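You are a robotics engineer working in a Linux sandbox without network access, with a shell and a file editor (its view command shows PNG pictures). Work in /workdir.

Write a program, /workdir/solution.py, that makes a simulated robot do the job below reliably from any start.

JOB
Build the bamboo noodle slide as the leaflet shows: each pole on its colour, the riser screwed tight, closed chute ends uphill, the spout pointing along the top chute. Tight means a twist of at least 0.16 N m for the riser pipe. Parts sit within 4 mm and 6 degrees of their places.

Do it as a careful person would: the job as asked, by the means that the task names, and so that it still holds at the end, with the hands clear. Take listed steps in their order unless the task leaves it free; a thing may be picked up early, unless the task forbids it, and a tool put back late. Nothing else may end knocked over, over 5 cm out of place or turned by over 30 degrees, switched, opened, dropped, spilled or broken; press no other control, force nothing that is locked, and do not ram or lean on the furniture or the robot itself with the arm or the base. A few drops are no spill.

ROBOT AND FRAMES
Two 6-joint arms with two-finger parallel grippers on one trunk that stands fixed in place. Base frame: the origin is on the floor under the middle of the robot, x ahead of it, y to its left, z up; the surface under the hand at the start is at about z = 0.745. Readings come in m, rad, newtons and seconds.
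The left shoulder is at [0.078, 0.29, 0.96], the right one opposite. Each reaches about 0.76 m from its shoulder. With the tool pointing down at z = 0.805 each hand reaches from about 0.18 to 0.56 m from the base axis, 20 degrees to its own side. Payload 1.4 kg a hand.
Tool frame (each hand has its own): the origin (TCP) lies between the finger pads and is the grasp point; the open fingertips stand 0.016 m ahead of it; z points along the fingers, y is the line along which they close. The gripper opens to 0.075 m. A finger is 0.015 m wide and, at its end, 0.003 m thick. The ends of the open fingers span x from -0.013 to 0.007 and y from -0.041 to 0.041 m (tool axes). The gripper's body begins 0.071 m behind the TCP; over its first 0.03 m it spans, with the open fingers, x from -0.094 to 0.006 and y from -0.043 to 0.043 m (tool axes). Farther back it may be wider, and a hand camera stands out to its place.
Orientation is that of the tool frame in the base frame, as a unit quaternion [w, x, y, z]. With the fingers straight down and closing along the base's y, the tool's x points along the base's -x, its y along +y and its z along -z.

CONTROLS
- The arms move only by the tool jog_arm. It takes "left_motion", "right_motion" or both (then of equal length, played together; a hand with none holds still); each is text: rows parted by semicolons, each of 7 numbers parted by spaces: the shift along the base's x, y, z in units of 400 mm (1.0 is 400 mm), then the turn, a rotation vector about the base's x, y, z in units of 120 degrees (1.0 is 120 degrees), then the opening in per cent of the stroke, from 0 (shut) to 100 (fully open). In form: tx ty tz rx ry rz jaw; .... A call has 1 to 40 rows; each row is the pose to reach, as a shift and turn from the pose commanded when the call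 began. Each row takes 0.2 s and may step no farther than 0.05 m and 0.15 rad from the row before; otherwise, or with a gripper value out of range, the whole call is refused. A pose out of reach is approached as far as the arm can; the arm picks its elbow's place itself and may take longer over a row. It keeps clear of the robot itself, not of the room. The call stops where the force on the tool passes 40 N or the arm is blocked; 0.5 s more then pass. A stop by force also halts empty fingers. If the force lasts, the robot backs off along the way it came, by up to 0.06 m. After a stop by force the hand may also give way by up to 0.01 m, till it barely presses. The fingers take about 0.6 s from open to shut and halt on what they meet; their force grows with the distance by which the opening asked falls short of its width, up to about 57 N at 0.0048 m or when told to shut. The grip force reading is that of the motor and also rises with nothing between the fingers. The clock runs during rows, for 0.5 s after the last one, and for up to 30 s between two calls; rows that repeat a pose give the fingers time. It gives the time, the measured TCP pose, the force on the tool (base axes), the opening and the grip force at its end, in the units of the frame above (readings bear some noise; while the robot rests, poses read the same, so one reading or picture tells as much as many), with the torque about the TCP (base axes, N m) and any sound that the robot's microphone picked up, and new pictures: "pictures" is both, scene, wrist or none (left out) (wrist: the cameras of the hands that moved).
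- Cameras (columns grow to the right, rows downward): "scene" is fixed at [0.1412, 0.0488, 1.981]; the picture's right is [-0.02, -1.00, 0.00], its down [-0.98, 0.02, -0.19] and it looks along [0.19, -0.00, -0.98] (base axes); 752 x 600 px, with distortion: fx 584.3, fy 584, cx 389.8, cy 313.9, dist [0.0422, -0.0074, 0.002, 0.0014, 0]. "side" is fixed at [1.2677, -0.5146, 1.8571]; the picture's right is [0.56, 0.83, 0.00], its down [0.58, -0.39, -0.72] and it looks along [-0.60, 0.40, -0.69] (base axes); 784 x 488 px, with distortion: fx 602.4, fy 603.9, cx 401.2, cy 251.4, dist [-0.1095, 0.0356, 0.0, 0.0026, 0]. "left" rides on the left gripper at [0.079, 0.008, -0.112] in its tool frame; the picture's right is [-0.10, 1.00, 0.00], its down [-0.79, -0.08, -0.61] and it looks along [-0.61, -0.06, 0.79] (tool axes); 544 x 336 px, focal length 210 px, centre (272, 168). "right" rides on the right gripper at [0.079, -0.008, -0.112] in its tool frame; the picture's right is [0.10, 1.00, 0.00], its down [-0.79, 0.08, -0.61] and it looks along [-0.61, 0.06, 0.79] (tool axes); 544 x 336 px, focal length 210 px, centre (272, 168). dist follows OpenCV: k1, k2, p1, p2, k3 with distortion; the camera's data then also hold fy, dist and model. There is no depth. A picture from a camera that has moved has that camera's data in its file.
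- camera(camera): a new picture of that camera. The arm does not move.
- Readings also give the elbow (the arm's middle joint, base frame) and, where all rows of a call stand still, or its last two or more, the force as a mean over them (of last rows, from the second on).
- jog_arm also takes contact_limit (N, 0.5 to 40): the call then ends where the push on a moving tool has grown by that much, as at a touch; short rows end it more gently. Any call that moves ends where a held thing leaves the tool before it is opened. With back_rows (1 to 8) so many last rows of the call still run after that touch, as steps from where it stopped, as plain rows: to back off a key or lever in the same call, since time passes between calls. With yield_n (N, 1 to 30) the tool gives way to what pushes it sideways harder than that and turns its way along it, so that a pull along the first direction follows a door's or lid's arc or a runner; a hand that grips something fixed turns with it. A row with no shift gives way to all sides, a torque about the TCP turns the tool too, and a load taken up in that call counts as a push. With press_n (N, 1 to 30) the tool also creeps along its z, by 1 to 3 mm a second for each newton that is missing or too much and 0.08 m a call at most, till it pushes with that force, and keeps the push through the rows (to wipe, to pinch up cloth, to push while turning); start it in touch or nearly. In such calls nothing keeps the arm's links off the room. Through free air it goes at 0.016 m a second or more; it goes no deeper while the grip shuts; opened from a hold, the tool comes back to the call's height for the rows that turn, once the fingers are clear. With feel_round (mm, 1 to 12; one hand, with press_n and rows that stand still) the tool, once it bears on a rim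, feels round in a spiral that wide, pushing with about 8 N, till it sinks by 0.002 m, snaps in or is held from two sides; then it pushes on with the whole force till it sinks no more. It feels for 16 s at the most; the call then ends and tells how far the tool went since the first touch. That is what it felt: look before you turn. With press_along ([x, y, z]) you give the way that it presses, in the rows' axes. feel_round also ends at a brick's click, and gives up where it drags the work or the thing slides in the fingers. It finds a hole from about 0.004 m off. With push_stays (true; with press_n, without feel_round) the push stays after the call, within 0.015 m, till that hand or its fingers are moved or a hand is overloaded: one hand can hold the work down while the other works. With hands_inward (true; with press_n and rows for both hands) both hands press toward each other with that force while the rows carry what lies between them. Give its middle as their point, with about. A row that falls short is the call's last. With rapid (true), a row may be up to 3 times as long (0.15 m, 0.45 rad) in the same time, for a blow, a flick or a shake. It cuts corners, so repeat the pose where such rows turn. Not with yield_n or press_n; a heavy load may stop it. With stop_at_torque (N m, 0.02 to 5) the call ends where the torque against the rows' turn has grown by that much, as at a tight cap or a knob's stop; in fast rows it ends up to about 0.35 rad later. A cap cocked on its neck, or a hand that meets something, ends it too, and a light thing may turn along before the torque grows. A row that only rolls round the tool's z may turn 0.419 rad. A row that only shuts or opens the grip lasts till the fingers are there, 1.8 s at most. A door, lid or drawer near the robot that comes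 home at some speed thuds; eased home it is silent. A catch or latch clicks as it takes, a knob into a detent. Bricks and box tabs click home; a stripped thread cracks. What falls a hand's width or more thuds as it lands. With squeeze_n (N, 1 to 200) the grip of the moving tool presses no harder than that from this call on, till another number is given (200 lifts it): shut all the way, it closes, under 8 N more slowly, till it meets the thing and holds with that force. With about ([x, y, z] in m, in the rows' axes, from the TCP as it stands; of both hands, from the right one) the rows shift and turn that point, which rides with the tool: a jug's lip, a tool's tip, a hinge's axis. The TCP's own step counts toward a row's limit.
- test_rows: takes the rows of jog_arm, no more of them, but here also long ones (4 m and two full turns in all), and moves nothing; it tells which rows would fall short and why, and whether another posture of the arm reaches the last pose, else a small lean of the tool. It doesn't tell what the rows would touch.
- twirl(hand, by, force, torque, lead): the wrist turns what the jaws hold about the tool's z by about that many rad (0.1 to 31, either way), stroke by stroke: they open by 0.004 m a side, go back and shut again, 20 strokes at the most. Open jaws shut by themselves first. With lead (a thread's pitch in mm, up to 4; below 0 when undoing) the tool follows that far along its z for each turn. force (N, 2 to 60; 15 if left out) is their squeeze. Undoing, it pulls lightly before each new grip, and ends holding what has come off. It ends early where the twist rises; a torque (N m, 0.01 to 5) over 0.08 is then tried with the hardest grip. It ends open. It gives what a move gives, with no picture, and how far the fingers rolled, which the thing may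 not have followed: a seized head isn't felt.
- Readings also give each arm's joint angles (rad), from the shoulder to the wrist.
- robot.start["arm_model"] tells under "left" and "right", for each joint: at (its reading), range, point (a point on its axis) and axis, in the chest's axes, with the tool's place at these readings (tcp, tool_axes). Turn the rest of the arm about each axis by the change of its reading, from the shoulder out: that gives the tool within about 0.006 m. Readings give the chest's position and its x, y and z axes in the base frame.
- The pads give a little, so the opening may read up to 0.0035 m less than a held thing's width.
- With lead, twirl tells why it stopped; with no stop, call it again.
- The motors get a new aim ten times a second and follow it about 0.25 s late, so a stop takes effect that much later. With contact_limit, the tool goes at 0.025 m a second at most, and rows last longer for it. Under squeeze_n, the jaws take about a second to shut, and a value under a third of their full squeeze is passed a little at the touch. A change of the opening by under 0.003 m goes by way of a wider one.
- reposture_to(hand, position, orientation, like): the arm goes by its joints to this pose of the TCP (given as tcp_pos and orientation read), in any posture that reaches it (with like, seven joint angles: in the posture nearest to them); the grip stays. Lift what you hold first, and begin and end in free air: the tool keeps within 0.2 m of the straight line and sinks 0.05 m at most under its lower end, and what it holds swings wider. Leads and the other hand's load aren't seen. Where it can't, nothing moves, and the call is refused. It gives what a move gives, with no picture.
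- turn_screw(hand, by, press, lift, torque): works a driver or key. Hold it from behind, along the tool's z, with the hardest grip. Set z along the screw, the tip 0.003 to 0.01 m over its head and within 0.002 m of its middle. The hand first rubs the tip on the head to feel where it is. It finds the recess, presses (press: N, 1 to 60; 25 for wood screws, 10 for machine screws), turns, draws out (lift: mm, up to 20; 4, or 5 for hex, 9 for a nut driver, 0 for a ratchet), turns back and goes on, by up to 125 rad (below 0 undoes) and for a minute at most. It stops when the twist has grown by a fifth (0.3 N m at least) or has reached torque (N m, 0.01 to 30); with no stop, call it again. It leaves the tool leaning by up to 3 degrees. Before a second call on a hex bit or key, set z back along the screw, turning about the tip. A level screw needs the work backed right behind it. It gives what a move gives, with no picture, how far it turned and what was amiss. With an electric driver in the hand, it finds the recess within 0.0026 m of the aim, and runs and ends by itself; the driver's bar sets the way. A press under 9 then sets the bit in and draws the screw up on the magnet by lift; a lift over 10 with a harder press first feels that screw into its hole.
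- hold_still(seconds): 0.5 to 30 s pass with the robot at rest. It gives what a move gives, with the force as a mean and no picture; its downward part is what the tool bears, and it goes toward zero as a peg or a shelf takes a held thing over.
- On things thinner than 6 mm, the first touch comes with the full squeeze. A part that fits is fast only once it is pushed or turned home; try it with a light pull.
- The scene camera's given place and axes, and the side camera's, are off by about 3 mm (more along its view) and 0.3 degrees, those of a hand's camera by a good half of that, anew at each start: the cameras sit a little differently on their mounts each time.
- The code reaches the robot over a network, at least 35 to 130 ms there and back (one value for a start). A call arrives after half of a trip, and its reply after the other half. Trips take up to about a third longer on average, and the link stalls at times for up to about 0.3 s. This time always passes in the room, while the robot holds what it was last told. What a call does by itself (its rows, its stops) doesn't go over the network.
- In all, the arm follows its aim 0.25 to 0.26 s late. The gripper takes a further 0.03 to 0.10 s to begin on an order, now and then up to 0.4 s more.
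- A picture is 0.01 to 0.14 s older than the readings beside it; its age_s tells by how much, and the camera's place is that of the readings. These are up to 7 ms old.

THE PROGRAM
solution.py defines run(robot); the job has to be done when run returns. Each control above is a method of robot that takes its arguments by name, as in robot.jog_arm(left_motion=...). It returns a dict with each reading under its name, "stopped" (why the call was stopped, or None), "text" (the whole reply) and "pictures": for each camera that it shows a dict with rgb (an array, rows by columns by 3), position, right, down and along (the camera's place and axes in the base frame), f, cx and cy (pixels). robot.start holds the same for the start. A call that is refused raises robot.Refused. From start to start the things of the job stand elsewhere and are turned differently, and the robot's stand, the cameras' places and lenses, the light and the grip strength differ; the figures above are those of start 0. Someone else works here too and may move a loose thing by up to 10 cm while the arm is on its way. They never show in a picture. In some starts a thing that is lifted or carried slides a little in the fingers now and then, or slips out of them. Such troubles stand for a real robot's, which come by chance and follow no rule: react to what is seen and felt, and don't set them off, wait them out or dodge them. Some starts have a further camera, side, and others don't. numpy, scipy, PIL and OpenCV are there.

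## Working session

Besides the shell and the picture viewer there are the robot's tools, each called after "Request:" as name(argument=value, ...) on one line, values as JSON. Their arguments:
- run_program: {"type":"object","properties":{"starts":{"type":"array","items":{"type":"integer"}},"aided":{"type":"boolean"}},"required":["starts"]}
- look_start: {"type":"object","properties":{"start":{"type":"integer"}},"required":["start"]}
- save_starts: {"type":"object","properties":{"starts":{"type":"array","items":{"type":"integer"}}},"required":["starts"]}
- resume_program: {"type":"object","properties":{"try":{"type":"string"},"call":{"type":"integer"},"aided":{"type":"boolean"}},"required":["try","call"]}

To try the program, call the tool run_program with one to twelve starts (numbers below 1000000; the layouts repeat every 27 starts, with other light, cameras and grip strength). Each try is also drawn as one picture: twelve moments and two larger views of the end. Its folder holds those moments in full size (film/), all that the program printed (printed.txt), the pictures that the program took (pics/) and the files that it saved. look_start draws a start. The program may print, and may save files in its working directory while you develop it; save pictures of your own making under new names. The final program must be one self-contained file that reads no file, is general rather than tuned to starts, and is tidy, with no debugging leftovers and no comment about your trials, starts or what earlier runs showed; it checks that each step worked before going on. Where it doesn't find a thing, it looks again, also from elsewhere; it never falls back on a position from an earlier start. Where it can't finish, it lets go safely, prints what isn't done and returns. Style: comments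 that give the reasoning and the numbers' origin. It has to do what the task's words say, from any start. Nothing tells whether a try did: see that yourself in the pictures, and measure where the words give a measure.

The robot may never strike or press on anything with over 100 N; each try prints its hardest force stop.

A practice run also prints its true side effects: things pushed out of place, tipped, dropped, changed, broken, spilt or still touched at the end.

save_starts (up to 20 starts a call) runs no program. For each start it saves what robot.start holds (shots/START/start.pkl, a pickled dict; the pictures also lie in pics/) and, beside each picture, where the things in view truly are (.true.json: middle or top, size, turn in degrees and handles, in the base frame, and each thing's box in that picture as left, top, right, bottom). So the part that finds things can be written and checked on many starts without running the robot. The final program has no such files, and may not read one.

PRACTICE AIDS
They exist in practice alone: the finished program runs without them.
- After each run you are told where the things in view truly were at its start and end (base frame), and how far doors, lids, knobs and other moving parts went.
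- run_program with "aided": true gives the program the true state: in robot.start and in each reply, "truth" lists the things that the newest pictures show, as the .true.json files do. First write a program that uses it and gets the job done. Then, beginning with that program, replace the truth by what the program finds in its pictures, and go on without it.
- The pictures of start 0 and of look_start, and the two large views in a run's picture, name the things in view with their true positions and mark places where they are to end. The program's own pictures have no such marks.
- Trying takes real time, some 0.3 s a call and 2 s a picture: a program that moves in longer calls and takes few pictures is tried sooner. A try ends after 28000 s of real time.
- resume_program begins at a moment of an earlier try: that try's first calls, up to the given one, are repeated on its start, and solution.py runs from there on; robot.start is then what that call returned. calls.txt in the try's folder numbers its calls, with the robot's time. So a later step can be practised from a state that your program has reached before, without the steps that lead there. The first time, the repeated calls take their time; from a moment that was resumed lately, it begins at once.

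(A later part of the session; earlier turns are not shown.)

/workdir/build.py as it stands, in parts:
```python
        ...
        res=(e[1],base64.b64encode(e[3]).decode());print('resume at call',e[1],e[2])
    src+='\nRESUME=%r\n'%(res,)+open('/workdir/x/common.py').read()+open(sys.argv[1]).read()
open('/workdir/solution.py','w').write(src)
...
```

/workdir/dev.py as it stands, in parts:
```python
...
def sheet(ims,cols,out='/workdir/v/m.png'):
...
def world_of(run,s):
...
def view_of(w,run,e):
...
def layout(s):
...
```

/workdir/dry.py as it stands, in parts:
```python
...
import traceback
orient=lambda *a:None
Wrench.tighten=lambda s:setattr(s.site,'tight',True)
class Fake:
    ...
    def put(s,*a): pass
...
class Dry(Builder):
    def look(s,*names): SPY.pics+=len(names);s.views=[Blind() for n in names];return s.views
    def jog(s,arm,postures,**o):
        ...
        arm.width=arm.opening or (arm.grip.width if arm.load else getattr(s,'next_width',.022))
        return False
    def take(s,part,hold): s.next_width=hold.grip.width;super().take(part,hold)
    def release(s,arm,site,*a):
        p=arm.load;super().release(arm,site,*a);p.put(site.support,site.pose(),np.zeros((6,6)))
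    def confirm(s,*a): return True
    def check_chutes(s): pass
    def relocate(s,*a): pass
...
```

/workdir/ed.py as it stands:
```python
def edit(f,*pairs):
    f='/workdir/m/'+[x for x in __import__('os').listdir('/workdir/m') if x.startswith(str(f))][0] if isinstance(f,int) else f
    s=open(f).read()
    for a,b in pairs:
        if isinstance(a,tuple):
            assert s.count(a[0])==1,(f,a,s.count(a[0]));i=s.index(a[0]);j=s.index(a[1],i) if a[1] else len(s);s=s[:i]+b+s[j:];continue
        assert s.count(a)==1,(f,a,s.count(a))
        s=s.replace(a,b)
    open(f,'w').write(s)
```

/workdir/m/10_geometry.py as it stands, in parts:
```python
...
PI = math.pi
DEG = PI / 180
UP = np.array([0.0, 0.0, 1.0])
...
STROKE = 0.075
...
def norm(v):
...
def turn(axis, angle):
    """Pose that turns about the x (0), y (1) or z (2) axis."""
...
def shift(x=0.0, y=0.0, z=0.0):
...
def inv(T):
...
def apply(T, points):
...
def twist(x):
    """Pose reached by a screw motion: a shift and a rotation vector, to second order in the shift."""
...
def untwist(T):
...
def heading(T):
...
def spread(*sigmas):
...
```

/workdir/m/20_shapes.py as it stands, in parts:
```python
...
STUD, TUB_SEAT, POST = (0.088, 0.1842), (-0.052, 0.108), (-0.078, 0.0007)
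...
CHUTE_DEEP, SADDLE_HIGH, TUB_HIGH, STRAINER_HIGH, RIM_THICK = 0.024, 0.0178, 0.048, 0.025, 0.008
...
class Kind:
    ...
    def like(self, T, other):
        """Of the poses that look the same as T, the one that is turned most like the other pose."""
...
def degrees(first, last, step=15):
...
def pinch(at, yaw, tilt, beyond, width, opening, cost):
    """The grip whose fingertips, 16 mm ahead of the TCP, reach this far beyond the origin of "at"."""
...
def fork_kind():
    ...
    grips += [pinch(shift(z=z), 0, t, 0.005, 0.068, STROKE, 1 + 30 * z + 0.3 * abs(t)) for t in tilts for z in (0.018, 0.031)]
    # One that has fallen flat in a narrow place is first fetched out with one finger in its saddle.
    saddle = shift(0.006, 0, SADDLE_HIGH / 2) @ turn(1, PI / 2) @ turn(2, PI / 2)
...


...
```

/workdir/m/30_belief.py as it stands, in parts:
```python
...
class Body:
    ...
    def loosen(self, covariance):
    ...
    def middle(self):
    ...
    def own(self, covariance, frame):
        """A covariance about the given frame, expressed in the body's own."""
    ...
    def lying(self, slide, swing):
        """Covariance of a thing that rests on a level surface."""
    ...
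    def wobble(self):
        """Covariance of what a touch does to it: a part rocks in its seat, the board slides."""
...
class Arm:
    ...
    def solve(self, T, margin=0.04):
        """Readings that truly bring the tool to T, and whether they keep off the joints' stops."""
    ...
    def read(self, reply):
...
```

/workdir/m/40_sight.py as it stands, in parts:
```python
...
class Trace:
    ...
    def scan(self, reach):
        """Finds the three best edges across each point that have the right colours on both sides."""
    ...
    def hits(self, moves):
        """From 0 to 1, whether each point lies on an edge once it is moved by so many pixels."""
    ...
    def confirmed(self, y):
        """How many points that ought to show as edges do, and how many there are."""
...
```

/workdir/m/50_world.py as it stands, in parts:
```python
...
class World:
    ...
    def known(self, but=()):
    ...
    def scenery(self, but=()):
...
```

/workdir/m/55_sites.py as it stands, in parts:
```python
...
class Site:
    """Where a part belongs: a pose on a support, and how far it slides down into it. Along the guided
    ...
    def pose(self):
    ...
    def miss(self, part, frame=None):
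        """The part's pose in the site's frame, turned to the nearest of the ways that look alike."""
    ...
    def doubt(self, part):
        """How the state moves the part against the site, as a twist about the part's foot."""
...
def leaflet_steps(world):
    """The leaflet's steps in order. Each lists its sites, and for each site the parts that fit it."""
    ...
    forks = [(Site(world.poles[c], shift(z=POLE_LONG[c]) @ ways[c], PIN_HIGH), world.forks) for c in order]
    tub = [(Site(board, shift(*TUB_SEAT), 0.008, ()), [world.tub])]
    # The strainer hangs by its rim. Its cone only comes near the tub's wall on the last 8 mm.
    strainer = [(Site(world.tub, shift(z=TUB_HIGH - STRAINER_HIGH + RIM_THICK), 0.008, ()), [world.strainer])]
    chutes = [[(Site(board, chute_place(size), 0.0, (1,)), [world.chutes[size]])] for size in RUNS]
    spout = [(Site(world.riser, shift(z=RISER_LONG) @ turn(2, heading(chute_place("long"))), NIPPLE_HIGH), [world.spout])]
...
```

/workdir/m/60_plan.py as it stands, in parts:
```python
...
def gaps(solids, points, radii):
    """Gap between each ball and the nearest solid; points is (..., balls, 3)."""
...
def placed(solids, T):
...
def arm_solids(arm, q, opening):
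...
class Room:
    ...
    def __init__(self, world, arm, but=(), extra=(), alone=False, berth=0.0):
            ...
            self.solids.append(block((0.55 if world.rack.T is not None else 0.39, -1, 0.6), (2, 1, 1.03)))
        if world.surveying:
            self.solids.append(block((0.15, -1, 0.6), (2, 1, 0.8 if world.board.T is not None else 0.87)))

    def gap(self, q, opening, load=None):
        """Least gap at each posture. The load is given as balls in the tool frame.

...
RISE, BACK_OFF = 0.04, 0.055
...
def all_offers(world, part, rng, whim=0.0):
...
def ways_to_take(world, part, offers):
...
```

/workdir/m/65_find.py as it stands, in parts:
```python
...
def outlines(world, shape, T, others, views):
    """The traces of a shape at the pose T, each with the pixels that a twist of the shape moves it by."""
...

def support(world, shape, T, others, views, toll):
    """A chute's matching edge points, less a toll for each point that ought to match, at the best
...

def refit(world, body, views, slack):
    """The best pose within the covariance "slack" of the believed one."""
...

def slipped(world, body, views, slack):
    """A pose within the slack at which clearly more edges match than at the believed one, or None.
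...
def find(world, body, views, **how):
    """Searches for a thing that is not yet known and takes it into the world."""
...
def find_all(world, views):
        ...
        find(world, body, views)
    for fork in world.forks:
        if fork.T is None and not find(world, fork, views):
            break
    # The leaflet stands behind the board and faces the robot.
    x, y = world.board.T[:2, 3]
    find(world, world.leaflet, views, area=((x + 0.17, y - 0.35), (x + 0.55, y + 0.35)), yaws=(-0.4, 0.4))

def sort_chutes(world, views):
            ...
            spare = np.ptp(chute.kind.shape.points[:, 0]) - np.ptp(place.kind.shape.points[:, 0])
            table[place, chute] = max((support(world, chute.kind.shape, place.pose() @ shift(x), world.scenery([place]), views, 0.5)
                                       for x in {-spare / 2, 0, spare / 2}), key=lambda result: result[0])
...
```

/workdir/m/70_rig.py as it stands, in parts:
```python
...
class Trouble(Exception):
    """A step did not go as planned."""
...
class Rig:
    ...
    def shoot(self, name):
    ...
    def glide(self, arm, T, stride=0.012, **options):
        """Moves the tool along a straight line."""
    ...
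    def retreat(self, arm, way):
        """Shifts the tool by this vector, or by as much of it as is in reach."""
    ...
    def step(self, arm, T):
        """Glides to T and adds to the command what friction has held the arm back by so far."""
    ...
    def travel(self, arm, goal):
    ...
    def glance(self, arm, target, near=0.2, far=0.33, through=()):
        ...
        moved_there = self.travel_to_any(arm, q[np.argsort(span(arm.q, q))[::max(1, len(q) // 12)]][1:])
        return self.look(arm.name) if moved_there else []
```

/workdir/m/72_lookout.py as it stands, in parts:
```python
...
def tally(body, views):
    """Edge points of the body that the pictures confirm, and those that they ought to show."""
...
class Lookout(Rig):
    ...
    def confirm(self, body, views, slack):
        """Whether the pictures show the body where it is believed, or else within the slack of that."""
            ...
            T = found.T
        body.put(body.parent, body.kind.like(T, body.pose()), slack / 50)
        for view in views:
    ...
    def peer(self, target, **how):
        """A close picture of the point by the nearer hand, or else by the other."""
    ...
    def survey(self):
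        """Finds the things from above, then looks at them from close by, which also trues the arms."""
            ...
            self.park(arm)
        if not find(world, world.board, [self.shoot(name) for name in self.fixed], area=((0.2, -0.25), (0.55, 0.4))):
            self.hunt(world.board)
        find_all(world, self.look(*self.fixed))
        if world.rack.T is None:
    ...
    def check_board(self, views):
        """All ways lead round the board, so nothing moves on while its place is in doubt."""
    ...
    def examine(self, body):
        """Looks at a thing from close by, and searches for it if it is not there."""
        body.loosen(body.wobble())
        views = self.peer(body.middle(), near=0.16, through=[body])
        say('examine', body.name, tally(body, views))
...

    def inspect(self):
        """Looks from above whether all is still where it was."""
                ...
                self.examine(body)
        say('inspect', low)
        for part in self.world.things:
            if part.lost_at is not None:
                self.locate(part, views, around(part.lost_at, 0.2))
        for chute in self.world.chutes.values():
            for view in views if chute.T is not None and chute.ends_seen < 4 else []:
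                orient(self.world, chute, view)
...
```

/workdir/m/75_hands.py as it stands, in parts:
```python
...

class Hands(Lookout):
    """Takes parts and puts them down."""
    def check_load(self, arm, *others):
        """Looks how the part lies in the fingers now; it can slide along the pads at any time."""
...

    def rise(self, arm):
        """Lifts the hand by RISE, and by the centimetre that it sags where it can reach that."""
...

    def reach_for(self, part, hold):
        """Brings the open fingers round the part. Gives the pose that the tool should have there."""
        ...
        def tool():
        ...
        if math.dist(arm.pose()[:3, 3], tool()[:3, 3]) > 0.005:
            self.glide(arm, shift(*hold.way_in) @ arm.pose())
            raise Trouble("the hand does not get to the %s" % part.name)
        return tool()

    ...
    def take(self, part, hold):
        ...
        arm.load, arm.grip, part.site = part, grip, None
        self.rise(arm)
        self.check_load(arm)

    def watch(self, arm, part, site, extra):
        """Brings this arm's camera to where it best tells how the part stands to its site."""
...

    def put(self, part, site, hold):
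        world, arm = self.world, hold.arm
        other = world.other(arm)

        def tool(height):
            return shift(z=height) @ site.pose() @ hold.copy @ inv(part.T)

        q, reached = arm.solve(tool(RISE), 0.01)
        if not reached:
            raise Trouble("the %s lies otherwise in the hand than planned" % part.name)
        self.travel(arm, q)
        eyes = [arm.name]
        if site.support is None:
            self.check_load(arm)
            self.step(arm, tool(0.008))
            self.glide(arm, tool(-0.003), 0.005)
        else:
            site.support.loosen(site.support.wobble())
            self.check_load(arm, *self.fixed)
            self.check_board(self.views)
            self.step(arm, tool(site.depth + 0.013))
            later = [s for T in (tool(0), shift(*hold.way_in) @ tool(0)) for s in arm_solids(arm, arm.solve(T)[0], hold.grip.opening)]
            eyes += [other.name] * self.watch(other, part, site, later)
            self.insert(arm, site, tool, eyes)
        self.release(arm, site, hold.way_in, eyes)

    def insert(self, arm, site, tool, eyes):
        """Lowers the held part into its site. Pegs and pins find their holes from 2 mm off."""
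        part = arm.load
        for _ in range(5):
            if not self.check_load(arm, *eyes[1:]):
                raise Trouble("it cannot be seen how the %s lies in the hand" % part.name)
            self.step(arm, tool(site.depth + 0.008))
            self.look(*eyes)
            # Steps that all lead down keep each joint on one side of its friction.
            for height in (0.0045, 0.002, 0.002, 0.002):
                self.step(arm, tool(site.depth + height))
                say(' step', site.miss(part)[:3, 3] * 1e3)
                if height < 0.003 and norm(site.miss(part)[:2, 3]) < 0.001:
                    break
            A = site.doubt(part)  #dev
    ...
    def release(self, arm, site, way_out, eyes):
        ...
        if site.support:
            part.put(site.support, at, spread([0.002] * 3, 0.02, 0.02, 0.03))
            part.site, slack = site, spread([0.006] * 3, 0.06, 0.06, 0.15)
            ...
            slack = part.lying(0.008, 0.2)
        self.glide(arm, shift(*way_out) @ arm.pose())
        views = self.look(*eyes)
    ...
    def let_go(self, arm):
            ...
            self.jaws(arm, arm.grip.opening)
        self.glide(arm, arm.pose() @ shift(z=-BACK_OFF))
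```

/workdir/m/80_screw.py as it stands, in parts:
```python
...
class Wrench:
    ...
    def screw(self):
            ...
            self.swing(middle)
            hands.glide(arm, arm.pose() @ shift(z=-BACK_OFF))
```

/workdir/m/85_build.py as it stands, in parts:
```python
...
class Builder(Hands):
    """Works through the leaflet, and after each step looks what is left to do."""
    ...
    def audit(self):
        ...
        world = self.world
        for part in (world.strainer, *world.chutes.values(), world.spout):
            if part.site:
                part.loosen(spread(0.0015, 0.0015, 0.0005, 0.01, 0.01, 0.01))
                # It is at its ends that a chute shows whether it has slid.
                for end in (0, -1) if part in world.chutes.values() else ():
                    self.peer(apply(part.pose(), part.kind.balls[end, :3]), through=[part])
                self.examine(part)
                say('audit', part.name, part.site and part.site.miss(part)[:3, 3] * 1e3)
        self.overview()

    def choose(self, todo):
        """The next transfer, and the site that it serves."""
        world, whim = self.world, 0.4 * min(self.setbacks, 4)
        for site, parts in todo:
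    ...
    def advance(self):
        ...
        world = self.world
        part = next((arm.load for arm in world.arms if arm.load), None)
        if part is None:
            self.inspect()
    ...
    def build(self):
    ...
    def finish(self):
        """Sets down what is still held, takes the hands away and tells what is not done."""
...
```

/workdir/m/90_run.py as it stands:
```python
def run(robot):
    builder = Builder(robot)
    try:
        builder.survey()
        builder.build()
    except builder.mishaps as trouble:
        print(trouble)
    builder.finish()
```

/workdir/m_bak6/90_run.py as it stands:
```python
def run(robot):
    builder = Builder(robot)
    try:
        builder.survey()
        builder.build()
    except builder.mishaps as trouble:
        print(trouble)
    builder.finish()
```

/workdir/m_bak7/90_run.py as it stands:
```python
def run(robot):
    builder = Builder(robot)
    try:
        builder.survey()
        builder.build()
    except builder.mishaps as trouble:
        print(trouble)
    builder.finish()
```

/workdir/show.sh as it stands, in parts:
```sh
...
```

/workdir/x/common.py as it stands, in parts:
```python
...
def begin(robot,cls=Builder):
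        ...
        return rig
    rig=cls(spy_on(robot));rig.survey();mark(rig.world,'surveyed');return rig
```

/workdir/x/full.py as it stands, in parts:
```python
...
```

```bash
cd /workdir; cat > e2.py <<'E'
exec(open('ed.py').read())
edit(65,
(('def support(world','def refit('),'''def support(world, shape, T, others, views):
    """A chute's matching edge points less half of all, at the best place within 1 cm along it; and
    that place."""
    slides = np.linspace(-0.01, 0.01, 21)
    score = 0 * slides
    for trace, J in outlines(world, shape, T, others, views):
        trace.scan(np.clip(0.01 * np.abs(J[:, 0]).max(), 2, 25))
        score += trace.hits(slides[:, None] * J[:, 0]).sum(1) - trace.telling.sum() / 2
    return score.max(), T @ shift(slides[score.argmax()])


def slid(world, chute, views):
    """Whether pictures from afar show a chute to have been pushed along itself. Its long sides then
    still match, but each centimetre costs some six edge points."""
    here, *elsewhere = (support(world, chute.kind.shape, chute.pose() @ shift(x), world.scenery([chute]), views)[0]
                        for x in (0, -0.02, 0.02, -0.04, 0.04, -0.06, 0.06))
    return max(elsewhere) > here + 12


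'''),
('world.scenery([place]), views, 0.5)','world.scenery([place]), views)'),
('''def slipped(world, body, views, slack):''','''def grounded(world, body, views, T, slack):
    """The pose T, moved back toward the believed one in those directions that no matching edge tells."""
    told = np.zeros((6, 6))
    for trace, J in outlines(world, body.kind.shape, T, world.scenery([body]), views):
        trace.scan(2)
        told += (J.T * trace.hits(np.zeros(trace.count))) @ J
    return T @ twist(np.linalg.solve(np.eye(6) + slack @ told, untwist(inv(T) @ body.pose())))


def slipped(world, body, views, slack):'''))
edit(72,
('''        body.put(body.parent, body.kind.like(T, body.pose()), slack / 50)''','''        T = grounded(self.world, body, views, body.kind.like(T, body.pose()), slack)
        say('grounded', untwist(inv(body.pose()) @ T))
        body.put(body.parent, T, slack / 50)'''),
('''        if not find(world, world.board, [self.shoot(name) for name in self.fixed], area=((0.2, -0.25), (0.55, 0.4))):
''','''        find(world, world.board, [self.shoot(name) for name in self.fixed], area=((0.2, -0.25), (0.55, 0.4)))
        if world.board.T is None:
'''),
('''        say('inspect', low)
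''','''        say('inspect', low)
        for chute in self.world.chutes.values():
            if chute.T is not None and chute.site is None and slid(self.world, chute, views):
                say('slid', chute.name)
                self.relocate(chute, views)
'''))
edit(75,
(('    def rise(self, arm):','    def reach_for('),''),
('''        self.look(arm.name)
        self.step(arm, shift(*0.15 * hold.way_in) @ tool())
''','''        hits, count = tally(part, self.look(arm.name))
        if count > 20 and hits < 0.3 * count:
            self.retreat(arm, hold.way_in)
            self.relocate(part, self.look(arm.name))
            raise Trouble("the %s has been moved away" % part.name)
        self.step(arm, shift(*0.15 * hold.way_in) @ tool())
'''),
('''            self.glide(arm, shift(*hold.way_in) @ arm.pose())
            raise Trouble("the hand does''','''            self.retreat(arm, hold.way_in)
            raise Trouble("the hand does'''),
('''            self.glide(arm, shift(*hold.way_in) @ arm.pose())
        views = self.look(arm.name, *self.fixed)''','''            self.retreat(arm, hold.way_in)
        views = self.look(arm.name, *self.fixed)'''),
('''            self.glide(arm, shift(*hold.way_in) @ arm.pose())
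            part.loosen(part.lying(0.005, 0.1))
''','''            self.retreat(arm, hold.way_in)
            part.loosen(part.lying(0.005, 0.1))
            self.examine(part)
'''),
('''        self.rise(arm)
''','''        # The loaded arm sags by a centimetre.
        self.retreat(arm, (RISE + 0.012) * UP)
'''),
(('    def put(self, part, site, hold):','    def release('),'''    def put(self, part, site, hold):
        arm, other = hold.arm, self.world.other(hold.arm)
        q, reached = arm.solve(over(site, hold, RISE), 0.01)
        if not reached:
            raise Trouble("the %s lies otherwise in the hand than planned" % part.name)
        self.travel(arm, q)
        eyes = [arm.name]
        if site.support is None:
            self.check_load(arm)
            self.step(arm, over(site, hold, 0.008))
            self.glide(arm, over(site, hold, -0.003), 0.005)
        else:
            site.support.loosen(site.support.wobble())
            self.check_load(arm, *self.fixed)
            self.check_board(self.views)
            self.step(arm, over(site, hold, site.depth + 0.013))
            T = over(site, hold, 0)
            later = [s for q in arm.solve(np.array([T, shift(*hold.way_in) @ T]))[0] for s in arm_solids(arm, q, hold.grip.opening)]
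            eyes += [other.name] * self.watch(other, part, site, later)
            self.insert(site, hold, eyes)
        self.release(arm, site, hold.way_in, eyes)

    def hover(self, site, hold, eyes):
        """Brings the held part to 2 mm over the mouth of its site."""
        arm, part = hold.arm, hold.arm.load
        if not self.check_load(arm, *eyes[1:]):
            raise Trouble("it cannot be seen how the %s lies in the hand" % part.name)
        self.step(arm, over(site, hold, site.depth + 0.008))
        self.look(*eyes)
        # Steps that all lead down keep each joint on one side of its friction.
        for height in (0.0045, 0.002, 0.002, 0.002):
            self.step(arm, over(site, hold, site.depth + height))
            say(' step', site.miss(part)[:3, 3] * 1e3)
            if height < 0.003 and norm(site.miss(part)[:2, 3]) < 0.001:
                break
        A = site.doubt(part)  #dev
        say('hover', site.miss(part)[:2, 2] / DEG, np.sqrt(np.diag(A @ self.world.belief.P @ A.T))[:3] * 1e3)

    def seats(self, site, hold, eyes):
        """Tells whether the hovering part goes home. Pegs and pins find their holes from 2 mm off."""
        arm, part = hold.arm, hold.arm.load
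        # What only lies in its place is let go right here. Pressed down, it would slide with the soft arm.
        if site.depth == 0:
            arm.aimed = arm.q
            return site.miss(part)[2, 3] < 0.006
        self.glide(arm, over(site, hold, site.depth - 0.011), 0.004)
        say(' first', site.miss(part)[:3, 3] * 1e3, arm.force)
        entered = site.miss(part)[2, 3] < site.depth - 0.003
        if site.threaded or not entered:
            return entered
        self.glide(arm, over(site, hold, -0.006), 0.005)
        self.check_load(arm, *eyes[1:])
        say(' down', site.miss(part)[:3, 3] * 1e3, arm.force)
        return site.miss(part)[2, 3] < site.depth / 3

    def insert(self, site, hold, eyes):
        arm, part, target = hold.arm, hold.arm.load, site
        for attempt in range(6):
            self.hover(target, hold, eyes)
            if self.seats(target, hold, eyes):
                return
            # A miss that repeats itself lies in the belief. The aim then goes round the site, 1.2 mm off.
            if attempt < 2:
                aside = math.atan2(*-site.miss(part)[1::-1, 3])
            if attempt and site.depth:
                target = copy.copy(site)
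                target.local = site.local @ shift(*0.0012 * turn(2, aside + 2.4 * (attempt - 1))[:2, 0])
            self.glide(arm, over(site, hold, site.depth + 0.013))
            site.support.loosen(site.support.wobble())
        raise Trouble("the %s does not go in" % part.name)

'''),
('''spread([0.002] * 3, 0.02, 0.02, 0.03))''','''spread([0.002] * 3, 0.02, 0.02, 0.05))'''),
('''        self.glide(arm, shift(*way_out) @ arm.pose())''','''        self.retreat(arm, way_out)'''),
('''        self.glide(arm, arm.pose() @ shift(z=-BACK_OFF))''','''        self.retreat(arm, -BACK_OFF * arm.pose()[:3, 2])'''),
('''class Hands(Lookout):''','''def over(site, hold, height):
    """The tool's pose that brings its load to this height over the site."""
    return shift(z=height) @ site.pose() @ hold.copy @ inv(hold.arm.load.T)


class Hands(Lookout):'''))
edit(80,('''            hands.glide(arm, arm.pose() @ shift(z=-BACK_OFF))''','''            hands.retreat(arm, -BACK_OFF * arm.pose()[:3, 2])'''))
edit(55,
('''    tub = [(Site(board, shift(*TUB_SEAT), 0.008, ()), [world.tub])]
    # The strainer hangs by its rim. Its cone only comes near the tub's wall on the last 8 mm.
    strainer = [(Site(world.tub, shift(z=TUB_HIGH - STRAINER_HIGH + RIM_THICK), 0.008, ()), [world.strainer])]
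''','''    # The tub has 4 mm of play between its cleats, and so has the strainer, which hangs by its rim.
    tub = [(Site(board, shift(*TUB_SEAT), 0.0, ()), [world.tub])]
    strainer = [(Site(world.tub, shift(z=TUB_HIGH - STRAINER_HIGH + RIM_THICK), 0.0, ()), [world.strainer])]
'''))
edit(85,
('''        for part in (world.strainer, *world.chutes.values(), world.spout):
            if part.site:
                part.loosen(spread(0.0015, 0.0015, 0.0005, 0.01, 0.01, 0.01))
''','''        for fork in world.forks:
            fork.loosen(spread(0, 0, 0, 0, 0, 0.02))
        for part in (world.strainer, *world.chutes.values(), world.spout):
            if part.site:
                part.loosen(spread(0.0015, 0.0015, 0.0005, 0.01, 0.01, 0.002 / part.kind.shape.radius))
'''),
('''        part = next((arm.load for arm in world.arms if arm.load), None)
''','''        if world.surveying:
            self.survey()
            mark(world, 'surveyed')
        part = next((arm.load for arm in world.arms if arm.load), None)
'''))
open('m/90_run.py','w').write('''def run(robot):
    builder = Builder(robot)
    builder.build()
    builder.finish()
''')
edit('x/common.py',("rig=cls(spy_on(robot));rig.survey();mark(rig.world,'surveyed');return rig","return cls(spy_on(robot))"))
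edit('dry.py',("        return False\n    def take","        return True\n    def take"),("orient=lambda *a:None","orient=slid=lambda *a:None"))
E
python3 e2.py; grep -n "rise\|\.depth" m/*.py | grep -v riser | cut -c1-170
```

```text
m/55_sites.py:8:        self.support, self.local, self.depth, self.guided, self.threaded = support, local, depth, guided, threaded
m/60_plan.py:140:            # Most ways lead over the things, so each tree gets a trunk that rises straight up. The way
m/65_find.py:21:        self.depth, paint, _ = (a.astype(np.float32) for a in world.rays(view, self.scenery).image(self.step))
m/65_find.py:53:        weight *= self.view.shows(P) & (sample(self.depth, np.round(uv)) > P[..., 2] - 0.012)
m/72_lookout.py:124:            if norm(site.miss(body)[:2, 3]) < 0.005 and abs(site.miss(body)[2, 3]) < max(site.depth, 0.01):
m/75_hands.py:101:        target = apply(site.pose(), (0, 0, site.depth))
m/75_hands.py:123:            self.step(arm, over(site, hold, site.depth + 0.013))
m/75_hands.py:135:        self.step(arm, over(site, hold, site.depth + 0.008))
m/75_hands.py:139:            self.step(arm, over(site, hold, site.depth + height))
m/75_hands.py:150:        if site.depth == 0:
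m/75_hands.py:153:        self.glide(arm, over(site, hold, site.depth - 0.011), 0.004)
m/75_hands.py:155:        entered = site.miss(part)[2, 3] < site.depth - 0.003
m/75_hands.py:161:        return site.miss(part)[2, 3] < site.depth / 3
m/75_hands.py:172:            if attempt and site.depth:
m/75_hands.py:175:            self.glide(arm, over(site, hold, site.depth + 0.013))
```

```bash
cd /workdir; cat > e3.py <<'E'
exec(open('dev.py').read())
w=world_of('023_start49',pickle.load(open('v/s49.pkl','rb')));w.surveying=False
far=max((f for f in w.forks if f.T is not None and f.site is None),key=lambda f:f.pose()[0,3]);T0=far.pose();print(T0[:3,3],heading(T0)/DEG,w.board.T[:3,3],w.leaflet.T[:3,3])
rng=np.random.default_rng(0);base=list(far.kind.grips)
def extra(name):
    t2=[s*t*DEG for t in (47.5,50,52.5,55,57.5) for s in (1,-1)]
    if name=='horn': return [pinch(shift(0,-0.0305*np.sign(t),0.036),PI/2,t,0.004,0.022,0.04,2.5+0.3*abs(t)) for t in t2]
    if name=='end': return [pinch(shift(z=0.037),0,t,0.004,0.068,STROKE,3+0.3*abs(t)) for t in t2]
    return []
for nm in ('none','horn','end'):
    far.kind.grips=base+extra(nm)
    far.T=T0;print(nm,[(h.arm.name,round(h.cost,2),round(np.arccos(-h.grip.T[2,2])/DEG,1)) for h in ways_to_take(w,far,all_offers(w,far,rng))][:4])
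    out=[]
    for yaw in degrees(0,165,15):
        best=0
        for x in np.arange(0.69,0.80,0.005):
            far.T=shift(x,T0[1,3],T0[2,3])@turn(2,yaw)
            if ways_to_take(w,far,all_offers(w,far,rng)): best=x
        out.append(best)
    print(np.array(out))
E
OMP_NUM_THREADS=1 python3 e3.py
```

```text
[ 0.7462 -0.3795  0.7435] 53.34114918355401 [0.3749 0.0112 0.7644] [ 0.6812 -0.1039  0.7495]
none []
[0.7  0.7  0.7  0.71 0.71 0.72 0.72 0.72 0.72 0.72 0.72 0.7 ]
horn [('right', 5.33, 47.5), ('right', 5.52, 50.0)]
[0.7   0.7   0.7   0.715 0.715 0.75  0.75  0.75  0.75  0.75  0.735 0.7  ]
end []
[0.715 0.715 0.715 0.715 0.715 0.72  0.72  0.72  0.72  0.72  0.72  0.715]
```

```bash
cd /workdir; cat > e2.py <<'E'
exec(open('ed.py').read())
edit(20,('''    # One that has fallen flat in a narrow''','''    # At the very end of the arm's reach only the tops of the horns are left.
    for t in (*degrees(-52.5, -47.5, 2.5), *degrees(47.5, 52.5, 2.5)):
        grips += [pinch(shift(0, -0.0305 * np.sign(t), 0.036), PI / 2, t, 0.004, 0.022, 0.04, 3),
                  pinch(shift(z=0.037), 0, t, 0.004, 0.068, STROKE, 3.5)]
    # One that has fallen flat in a narrow'''))
E
python3 e2.py; cat > e3.py <<'E'
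exec(open('dev.py').read())
import collections
rng=np.random.default_rng(int(sys.argv[1]));C=collections.Counter();N=collections.Counter();far=[]
for s in range(int(sys.argv[1]),27,2):
    w=layout(s);w.steps=leaflet_steps(w)
    for p in [*w.forks,w.spout,w.tub,w.strainer,*w.chutes.values()]:
        if p.T is None: continue
        T0=p.T;others=[x for b in w.known([p]) for x in placed(b.kind.solids,b.pose())]
        for k in range(40):
            a=rng.uniform(0,2*PI);r=rng.uniform(.05,.1);T=shift(r*np.cos(a),r*np.sin(a))@T0
            d=min(math.dist(apply(T,p.kind.shape.middle)[:2],arm.shoulder[:2,3]) for arm in w.arms)
            if gaps(others,apply(T,p.kind.balls[:,:3]),p.kind.balls[:,3]).min()<0.005: continue
            nm=p.name.split()[-1];N[nm]+=1
            if d<0.6: continue
            p.T=T
            if not ways_to_take(w,p,all_offers(w,p,rng)): C[nm]+=1;far.append((nm,round(d,3)))
            p.T=T0
print(N,C,sorted(far)[::max(1,len(far)//25)])
E
export OMP_NUM_THREADS=1; time (python3 e3.py 0 & python3 e3.py 1; wait)
```

```text
Counter({'fork': 1313, 'chute': 568, 'spout': 339, 'strainer': 244, 'tub': 170}) Counter({'fork': 82, 'strainer': 3}) [('fork', 0.606), ('fork', 0.62), ('fork', 0.625), ('fork', 0.636), ('fork', 0.642), ('fork', 0.65), ('fork', 0.653), ('fork', 0.664), ('fork', 0.668), ('fork', 0.671), ('fork', 0.674), ('fork', 0.675), ('fork', 0.68), ('fork', 0.683), ('fork', 0.688), ('fork', 0.69), ('fork', 0.692), ('fork', 0.694), ('fork', 0.697), ('fork', 0.697), ('fork', 0.703), ('fork', 0.706), ('fork', 0.707), ('fork', 0.708), ('fork', 0.711), ('fork', 0.714), ('fork', 0.723), ('fork', 0.741), ('strainer', 0.722)]
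Counter({'fork': 1211, 'chute': 528, 'spout': 331, 'strainer': 217, 'tub': 151}) Counter({'fork': 147, 'strainer': 10}) [('fork', 0.6), ('fork', 0.605), ('fork', 0.61), ('fork', 0.618), ('fork', 0.626), ('fork', 0.641), ('fork', 0.649), ('fork', 0.659), ('fork', 0.668), ('fork', 0.672), ('fork', 0.679), ('fork', 0.682), ('fork', 0.686), ('fork', 0.69), ('fork', 0.694), ('fork', 0.698), ('fork', 0.7), ('fork', 0.703), ('fork', 0.709), ('fork', 0.713), ('fork', 0.72), ('fork', 0.728), ('fork', 0.735), ('fork', 0.748), ('fork', 0.76), ('strainer', 0.724), ('strainer', 0.746)]
real	0m13.168s
user	0m23.565s
sys	0m0.158s
```

```bash
cd /workdir; grep -hE "^\[[0-9]+ [0-9]+s\] (refit|slipped)" runs/023_start58/log.txt runs/023_start46/log.txt | cut -c1-140 | tail -30; export OMP_NUM_THREADS=1; (python3 dry.py 23 26 & python3 dry.py 22 4; wait)
```

```text
[34 96s] refit spout 1.5353 132.0 (0.0, -0.6328, 0.0172) [-0.0052 -0.0099  0.     -0.0028  0.0002  0.0336]
[95 221s] slipped riser [-0.0002  0.0003  0.     -0.0095  0.0038 -0.    ]
[162 350s] slipped riser [-0.      0.0004  0.     -0.0123  0.0036 -0.    ]
[400 725s] refit fork 85.8236 179.0 (0.6451, 0.5458, 0.7844) [-0.0006 -0.0033  0.001  -0.0212  0.0169  0.0049]
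[737 1294s] refit short chute 184.3293 338.0 (0.3771, 0.3064, 0.7057) [-0.0005  0.0027  0.0014  0.0668 -0.0031 -0.003 ]
[821 1429s] refit spout 26.9977 60.0 (0.0949, 0.2430, 0.4629) [ 0.0038  0.0004  0.0018  0.071   0.0243 -0.0162]
[867 1515s] refit medium chute 114.1496 233.0 (0.2649, 0.4512, 0.6338) [-0.0115 -0.0037 -0.0008 -0.0753  0.0013  0.0002]
[884 1562s] refit medium chute 72.3103 212.0 (0.3069, 0.2780, 0.7714) [0.0093 0.0003 0.0021 0.0217 0.0099 0.0024]
[64 168s] refit spout 39.0611 83.0 (0.1294, 0.4119, 0.4460) [ 0.0035 -0.0025 -0.0044  0.0381  0.0954 -0.0258]
22 51s cpu, 391 calls 1038 s sim 309 pics, 21 transfers left: [] []
23 59s cpu, 387 calls 1056 s sim 309 pics, 21 transfers left: [] []
4 50s cpu, 391 calls 1057 s sim 309 pics, 21 transfers left: [] []
26 58s cpu, 376 calls 997 s sim 302 pics, 20 transfers left: [] []
```

```bash
cd /workdir; cat > e3.py <<'E'
exec(open('dev.py').read())
def test(run,n,name,ncam,kind):
    tr=trace(run);es=[e for e in tr if e[0]=='look' and n-ncam<e[1]<=n][:ncam]
    w=world_of(run,es[-1][4]);vs=[view_of(w,run,e) for e in es]
    b=[t for t in w.things if t.name==name and (kind!='held' or t.parent in w.arms)][0]
    slack=b.own(spread(0.009,0.001,0.009,0.06,0.15,0.03),b.parent.pose()) if kind=='held' else b.lying(0.012,0.15)+25*b.wobble()
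    f=refit(w,b,vs,slack);T=b.kind.like(f.T,b.pose());G=grounded(w,b,vs,T,slack)
    print(run,n,name,[e[2] for e in es],untwist(inv(b.pose())@T),'->',untwist(inv(b.pose())@G))
test('023_start58',867,'medium chute',1,'lie');test('023_start58',884,'medium chute',1,'lie');test('023_start58',400,'fork',1,'held');test('023_start58',737,'short chute',2,'held')
test('023_start46',64,'spout',1,'held');test('022_start35',681,'strainer',1,'held')
E
python3 e3.py; ./show.sh 023_start58 855 960 40 140
```

```text
023_start58 867 medium chute ['right'] [-0.0115 -0.0037 -0.0008 -0.0753  0.0013  0.0002] -> [-0.0115 -0.0036 -0.0009 -0.0694 -0.0001  0.0007]
023_start58 884 medium chute ['right'] [0.0093 0.0003 0.0021 0.0217 0.0099 0.0024] -> [0.0097 0.0004 0.0017 0.0226 0.0091 0.0023]
[859 1493s] examine short chute [ 95.8451 121.    ]
[859 1493s] audit short chute [ 0.2605 -0.4978  0.177 ]
[867 1515s] examine medium chute [114.1496 233.    ]
[867 1515s] refit medium chute 114.1496 233.0 (0.2649, 0.4512, 0.6338) [-0.0115 -0.0037 -0.0008 -0.0753  0.0013  0.0002]
[867 1515s] audit medium chute [-12.1077  -2.8776  -0.3597]
[876 1546s] examine long chute [251.9617 281.    ]
[876 1546s] audit long chute [1.5968 0.043  0.5246]
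[878 1549s] examine spout [70.2746 90.    ]
[878 1549s] audit spout [-0.1317  0.3082  0.3114]
[884 1562s] examine medium chute [ 72.3104 212.    ]
[884 1562s] refit medium chute 72.3103 212.0 (0.3069, 0.2780, 0.7714) [0.0093 0.0003 0.0021 0.0217 0.0099 0.0024]
[886 1570s] FINAL riser [ 0.  -0.3  1. ] [-0. -0. -0.]
[886 1570s] FINAL yellow pole [0.1 0.2 0.6] [ 0.  -0.1  0. ]
[886 1570s] FINAL black pole [ 0.   0.5 -0.1] [-0.1  0.1  0. ]
[886 1570s] FINAL blue pole [0.2 0.1 0.1] [-0.  -0.1 -0. ]
[886 1570s] FINAL white pole [-0.   0.1  0.2] [ 0.1  0.1 -0. ]
[886 1570s] FINAL red pole [0.1 0.3 0.6] [-0.1  0.2  0. ]
[886 1570s] FINAL fork [ 0.2  0.3 -0.1] [-0.1  0.  -0.1]
[886 1570s] FINAL fork [0.1 0.3 0. ] [0.  0.  0.1]
[886 1570s] FINAL fork [-0.2  0.4 -0. ] [ 0.1  0.1 -0.2]
[886 1570s] FINAL fork [-0.4  0.3  0.1] [ 0.3  0.2 -0.6]
[886 1570s] FINAL fork [ 0.5 -0.4 -0. ] [-0.2  0.3  0.8]
[886 1570s] FINAL tub [0.2 0.8 0.6] [ 0.1  0.5 -0. ]
[886 1570s] FINAL strainer [ 1.1 -1.2 -1.2] [-0.2 -0.5 -0. ]
[886 1570s] FINAL medium chute [-2.1 -1.1  1.7] [-2.9  0.5  0.1]
[886 1570s] FINAL short chute [ 0.4 -0.1  0.3] [-0.2  0.1  0.3]
[886 1570s] FINAL long chute [1.7 0.  0.5] [ 1.   0.3 -0.1]
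[886 1570s] FINAL spout [-0.3 -0.2  0.4] [-0.3  1.3  2.8]
[886 1570s] real 1710 s, robot calls 1449 s, 365 picsTraceback (most recent call last):
  File "/workdir/e3.py", line 9, in <module>
    test('023_start58',867,'medium chute',1,'lie');test('023_start58',884,'medium chute',1,'lie');test('023_start58',400,'fork',1,'held');test('023_start58',737,'short chute',2,'held')
                                                                                                  ~~~~^^^^^^^^^^^^^^^^^^^^^^^^^^^^^^^^^^^
  File "/workdir/e3.py", line 5, in test
    b=[t for t in w.things if t.name==name and (kind!='held' or t.parent in w.arms)][0]
      ~~~~~~~~~~~~~~~~~~~~~~~~~~~~~~~~~~~~~~~~~~~~~~~~~~~~~~~~~~~~~~~~~~~~~~~~~~~~~~^^^
IndexError: list index out of range
```

```bash
cd /workdir; cat > e3.py <<'E'
exec(open('dev.py').read())
run='023_start58';tr=trace(run);ims=[]
for n in (867,884):
    es=[e for e in tr if e[0]=='look' and e[1]==n]
    for e,k in ((es[0],3),(es[-1],4)):
        w=world_of(run,e[k]);v=view_of(w,run,e);ims.append(overlay(w,v,1.5,'%d %d'%(n,k)))
sheet(ims,2)
E
python3 e3.py
```

```text
(no output)
```

View /workdir/v/m.png

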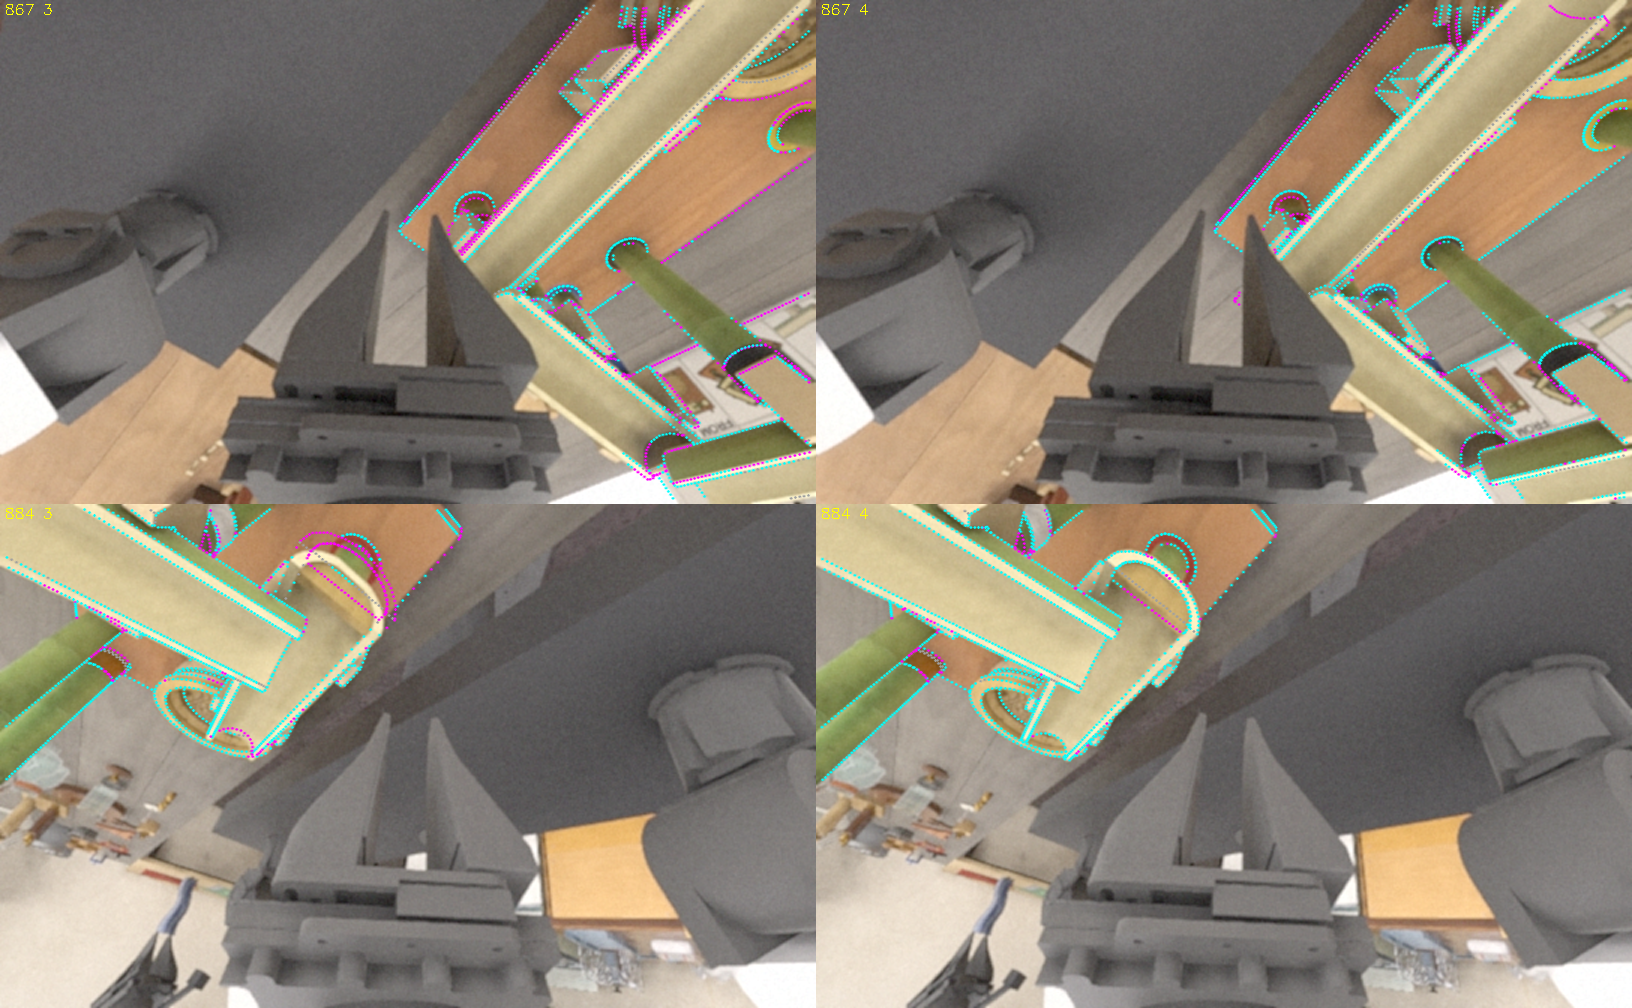

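```bash
cd /workdir; cat > e2.py <<'E'
exec(open('ed.py').read())
edit(65,(('def grounded(','def slipped('),'''def grounded(world, body, views, T):
    """The pose T, taken back along the thing's length to where it was believed, unless clearly fewer
    edges match there. With its ends out of sight, a long thing fits anywhere along itself."""
    shape, scores = body.kind.shape, np.zeros(2)
    back = T @ shift(*np.eye(3)[np.ptp(shape.points, axis=0).argmax()] * (inv(T) @ body.pose())[:3, 3])
    for k, at in enumerate((T, back)):
        for trace, _ in outlines(world, shape, at, world.scenery([body]), views):
            trace.scan(2)
            scores[k] += np.dot(trace.confirmed(np.zeros(7)), (1, -0.5))
    return back if scores[1] > scores[0] - 6 else T


'''))
edit(72,('body.kind.like(T, body.pose()), slack)\n','body.kind.like(T, body.pose()))\n'),
(('''        body.loosen(body.wobble())
        views = self.peer(body.middle()''','''    def inspect('''),'''        # It is at its ends that a chute shows whether it has slid.
        for spot in body.kind.balls[[0, -1], :3] if body in self.world.chutes.values() else [body.kind.shape.middle]:
            body.loosen(body.wobble())
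            views = self.peer(apply(body.pose(), spot), near=0.16, through=[body])
            say('examine', body.name, tally(body, views))
            if views and not self.confirm(body, views, body.lying(0.012, 0.15) + 25 * body.wobble()):
                self.relocate(body, views)
                break

'''))
edit(85,(('''                # It is at its ends that''','''                self.examine(part)
                say('audit'''),''))
E
python3 e2.py; cat > e3.py <<'E'
exec(open('dev.py').read())
import os
for d in sorted(glob.glob('runs/02[23]_*')):
  run=os.path.basename(d)
  if run[-2:] in('50','53'): continue
  for l in open(d+'/log.txt'):
    m=re.match(r'\[(\d+) \d+s\] (refit|slipped) ([a-z ]+?) [\d\[].*?\[?([-\d.e ]+)\]$',l.strip())
    if not m: continue
    n=int(m[1]);step=np.array(re.findall(r'\[([^\[\]]*)\]$',l.strip())[0].split(),float);tr=trace(run)
    es=[e for e in tr if e[0]=='look' and e[1]==n]
    if len(es)<2: continue
    cams=[e for e in tr if e[0]=='look' and e[1]==n];first=cams[0];again=[e for e in cams[1:]]
    w=world_of(run,first[4]);w2=world_of(run,again[0][3])
    ch=[(a,b) for a,b in zip(w.things,w2.things) if a.T is not None and b.T is not None and not np.allclose(a.T,b.T)]
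    if len(ch)!=1: continue
    b,T=ch[0][0],ch[0][1].pose();vs=[view_of(w,run,[x for x in tr if x[0]=='look' and x[2]==e[2] and x[1]<=n][-1]) for e in again]
    G=grounded(w,b,vs,T);print(run[4:],n,m[2],b.name,len(vs),(untwist(inv(b.pose())@T)[:3]*1e3).round(1),'kept' if np.allclose(G,T) else 'BACK %.1f'%(1e3*math.dist(G[:3,3],T[:3,3])))
  trace.cache_clear()
E
python3 e3.py 2>&1 | tail -50
```

```text
start31 91 slipped riser 2 [1.1 2.1 0.4] BACK 0.3
start35 681 refit strainer 1 [-1.7 -2.   4.3] kept
start38 128 slipped riser 2 [-0.1  0.4 -0. ] kept
start42 684 refit strainer 3 [-1.5 -3.8 12.2] kept
start44 802 refit long chute 1 [ 34.4 -48.7  -0.6] kept
start28 192 slipped riser 2 [-0.   0.2 -0. ] kept
start28 363 refit blue pole 1 [  4.7   2.6 -16.1] kept
start34 90 slipped riser 3 [ 3.7 -0.6 -9.3] kept
start34 133 slipped riser 2 [ 0.  -0.8 -0.1] BACK 0.0
start34 284 refit blue pole 1 [  0.9  -0.2 -11.2] kept
start34 804 slipped short chute 2 [0.1 2.3 0.2] BACK 0.0
start34 921 slipped spout 2 [-0.8 -0.2  0.3] BACK 0.8
start47 622 refit strainer 3 [-3.5 -3.2 13.4] kept
start49 222 refit board 2 [-0.4  1.2 -0. ] kept
start58 95 slipped riser 2 [-0.2  0.3  0. ] kept
start58 162 slipped riser 2 [-0.   0.4  0. ] kept
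start58 400 refit fork 2 [-0.6 -3.3  1. ] kept
start58 737 refit short chute 2 [-0.5  2.7  1.4] kept
start58 867 refit medium chute 1 [-11.5  -3.7  -0.8] BACK 11.5
start58 884 refit medium chute 1 [9.3 0.3 2.1] kept
```

```bash
cd /workdir; python3 build.py x/full.py; cp -r m m_bak8; df -h . | tail -1; du -sh runs
```

```text
/dev/vda        252G   16G   66G  19% /
14G	runs
```

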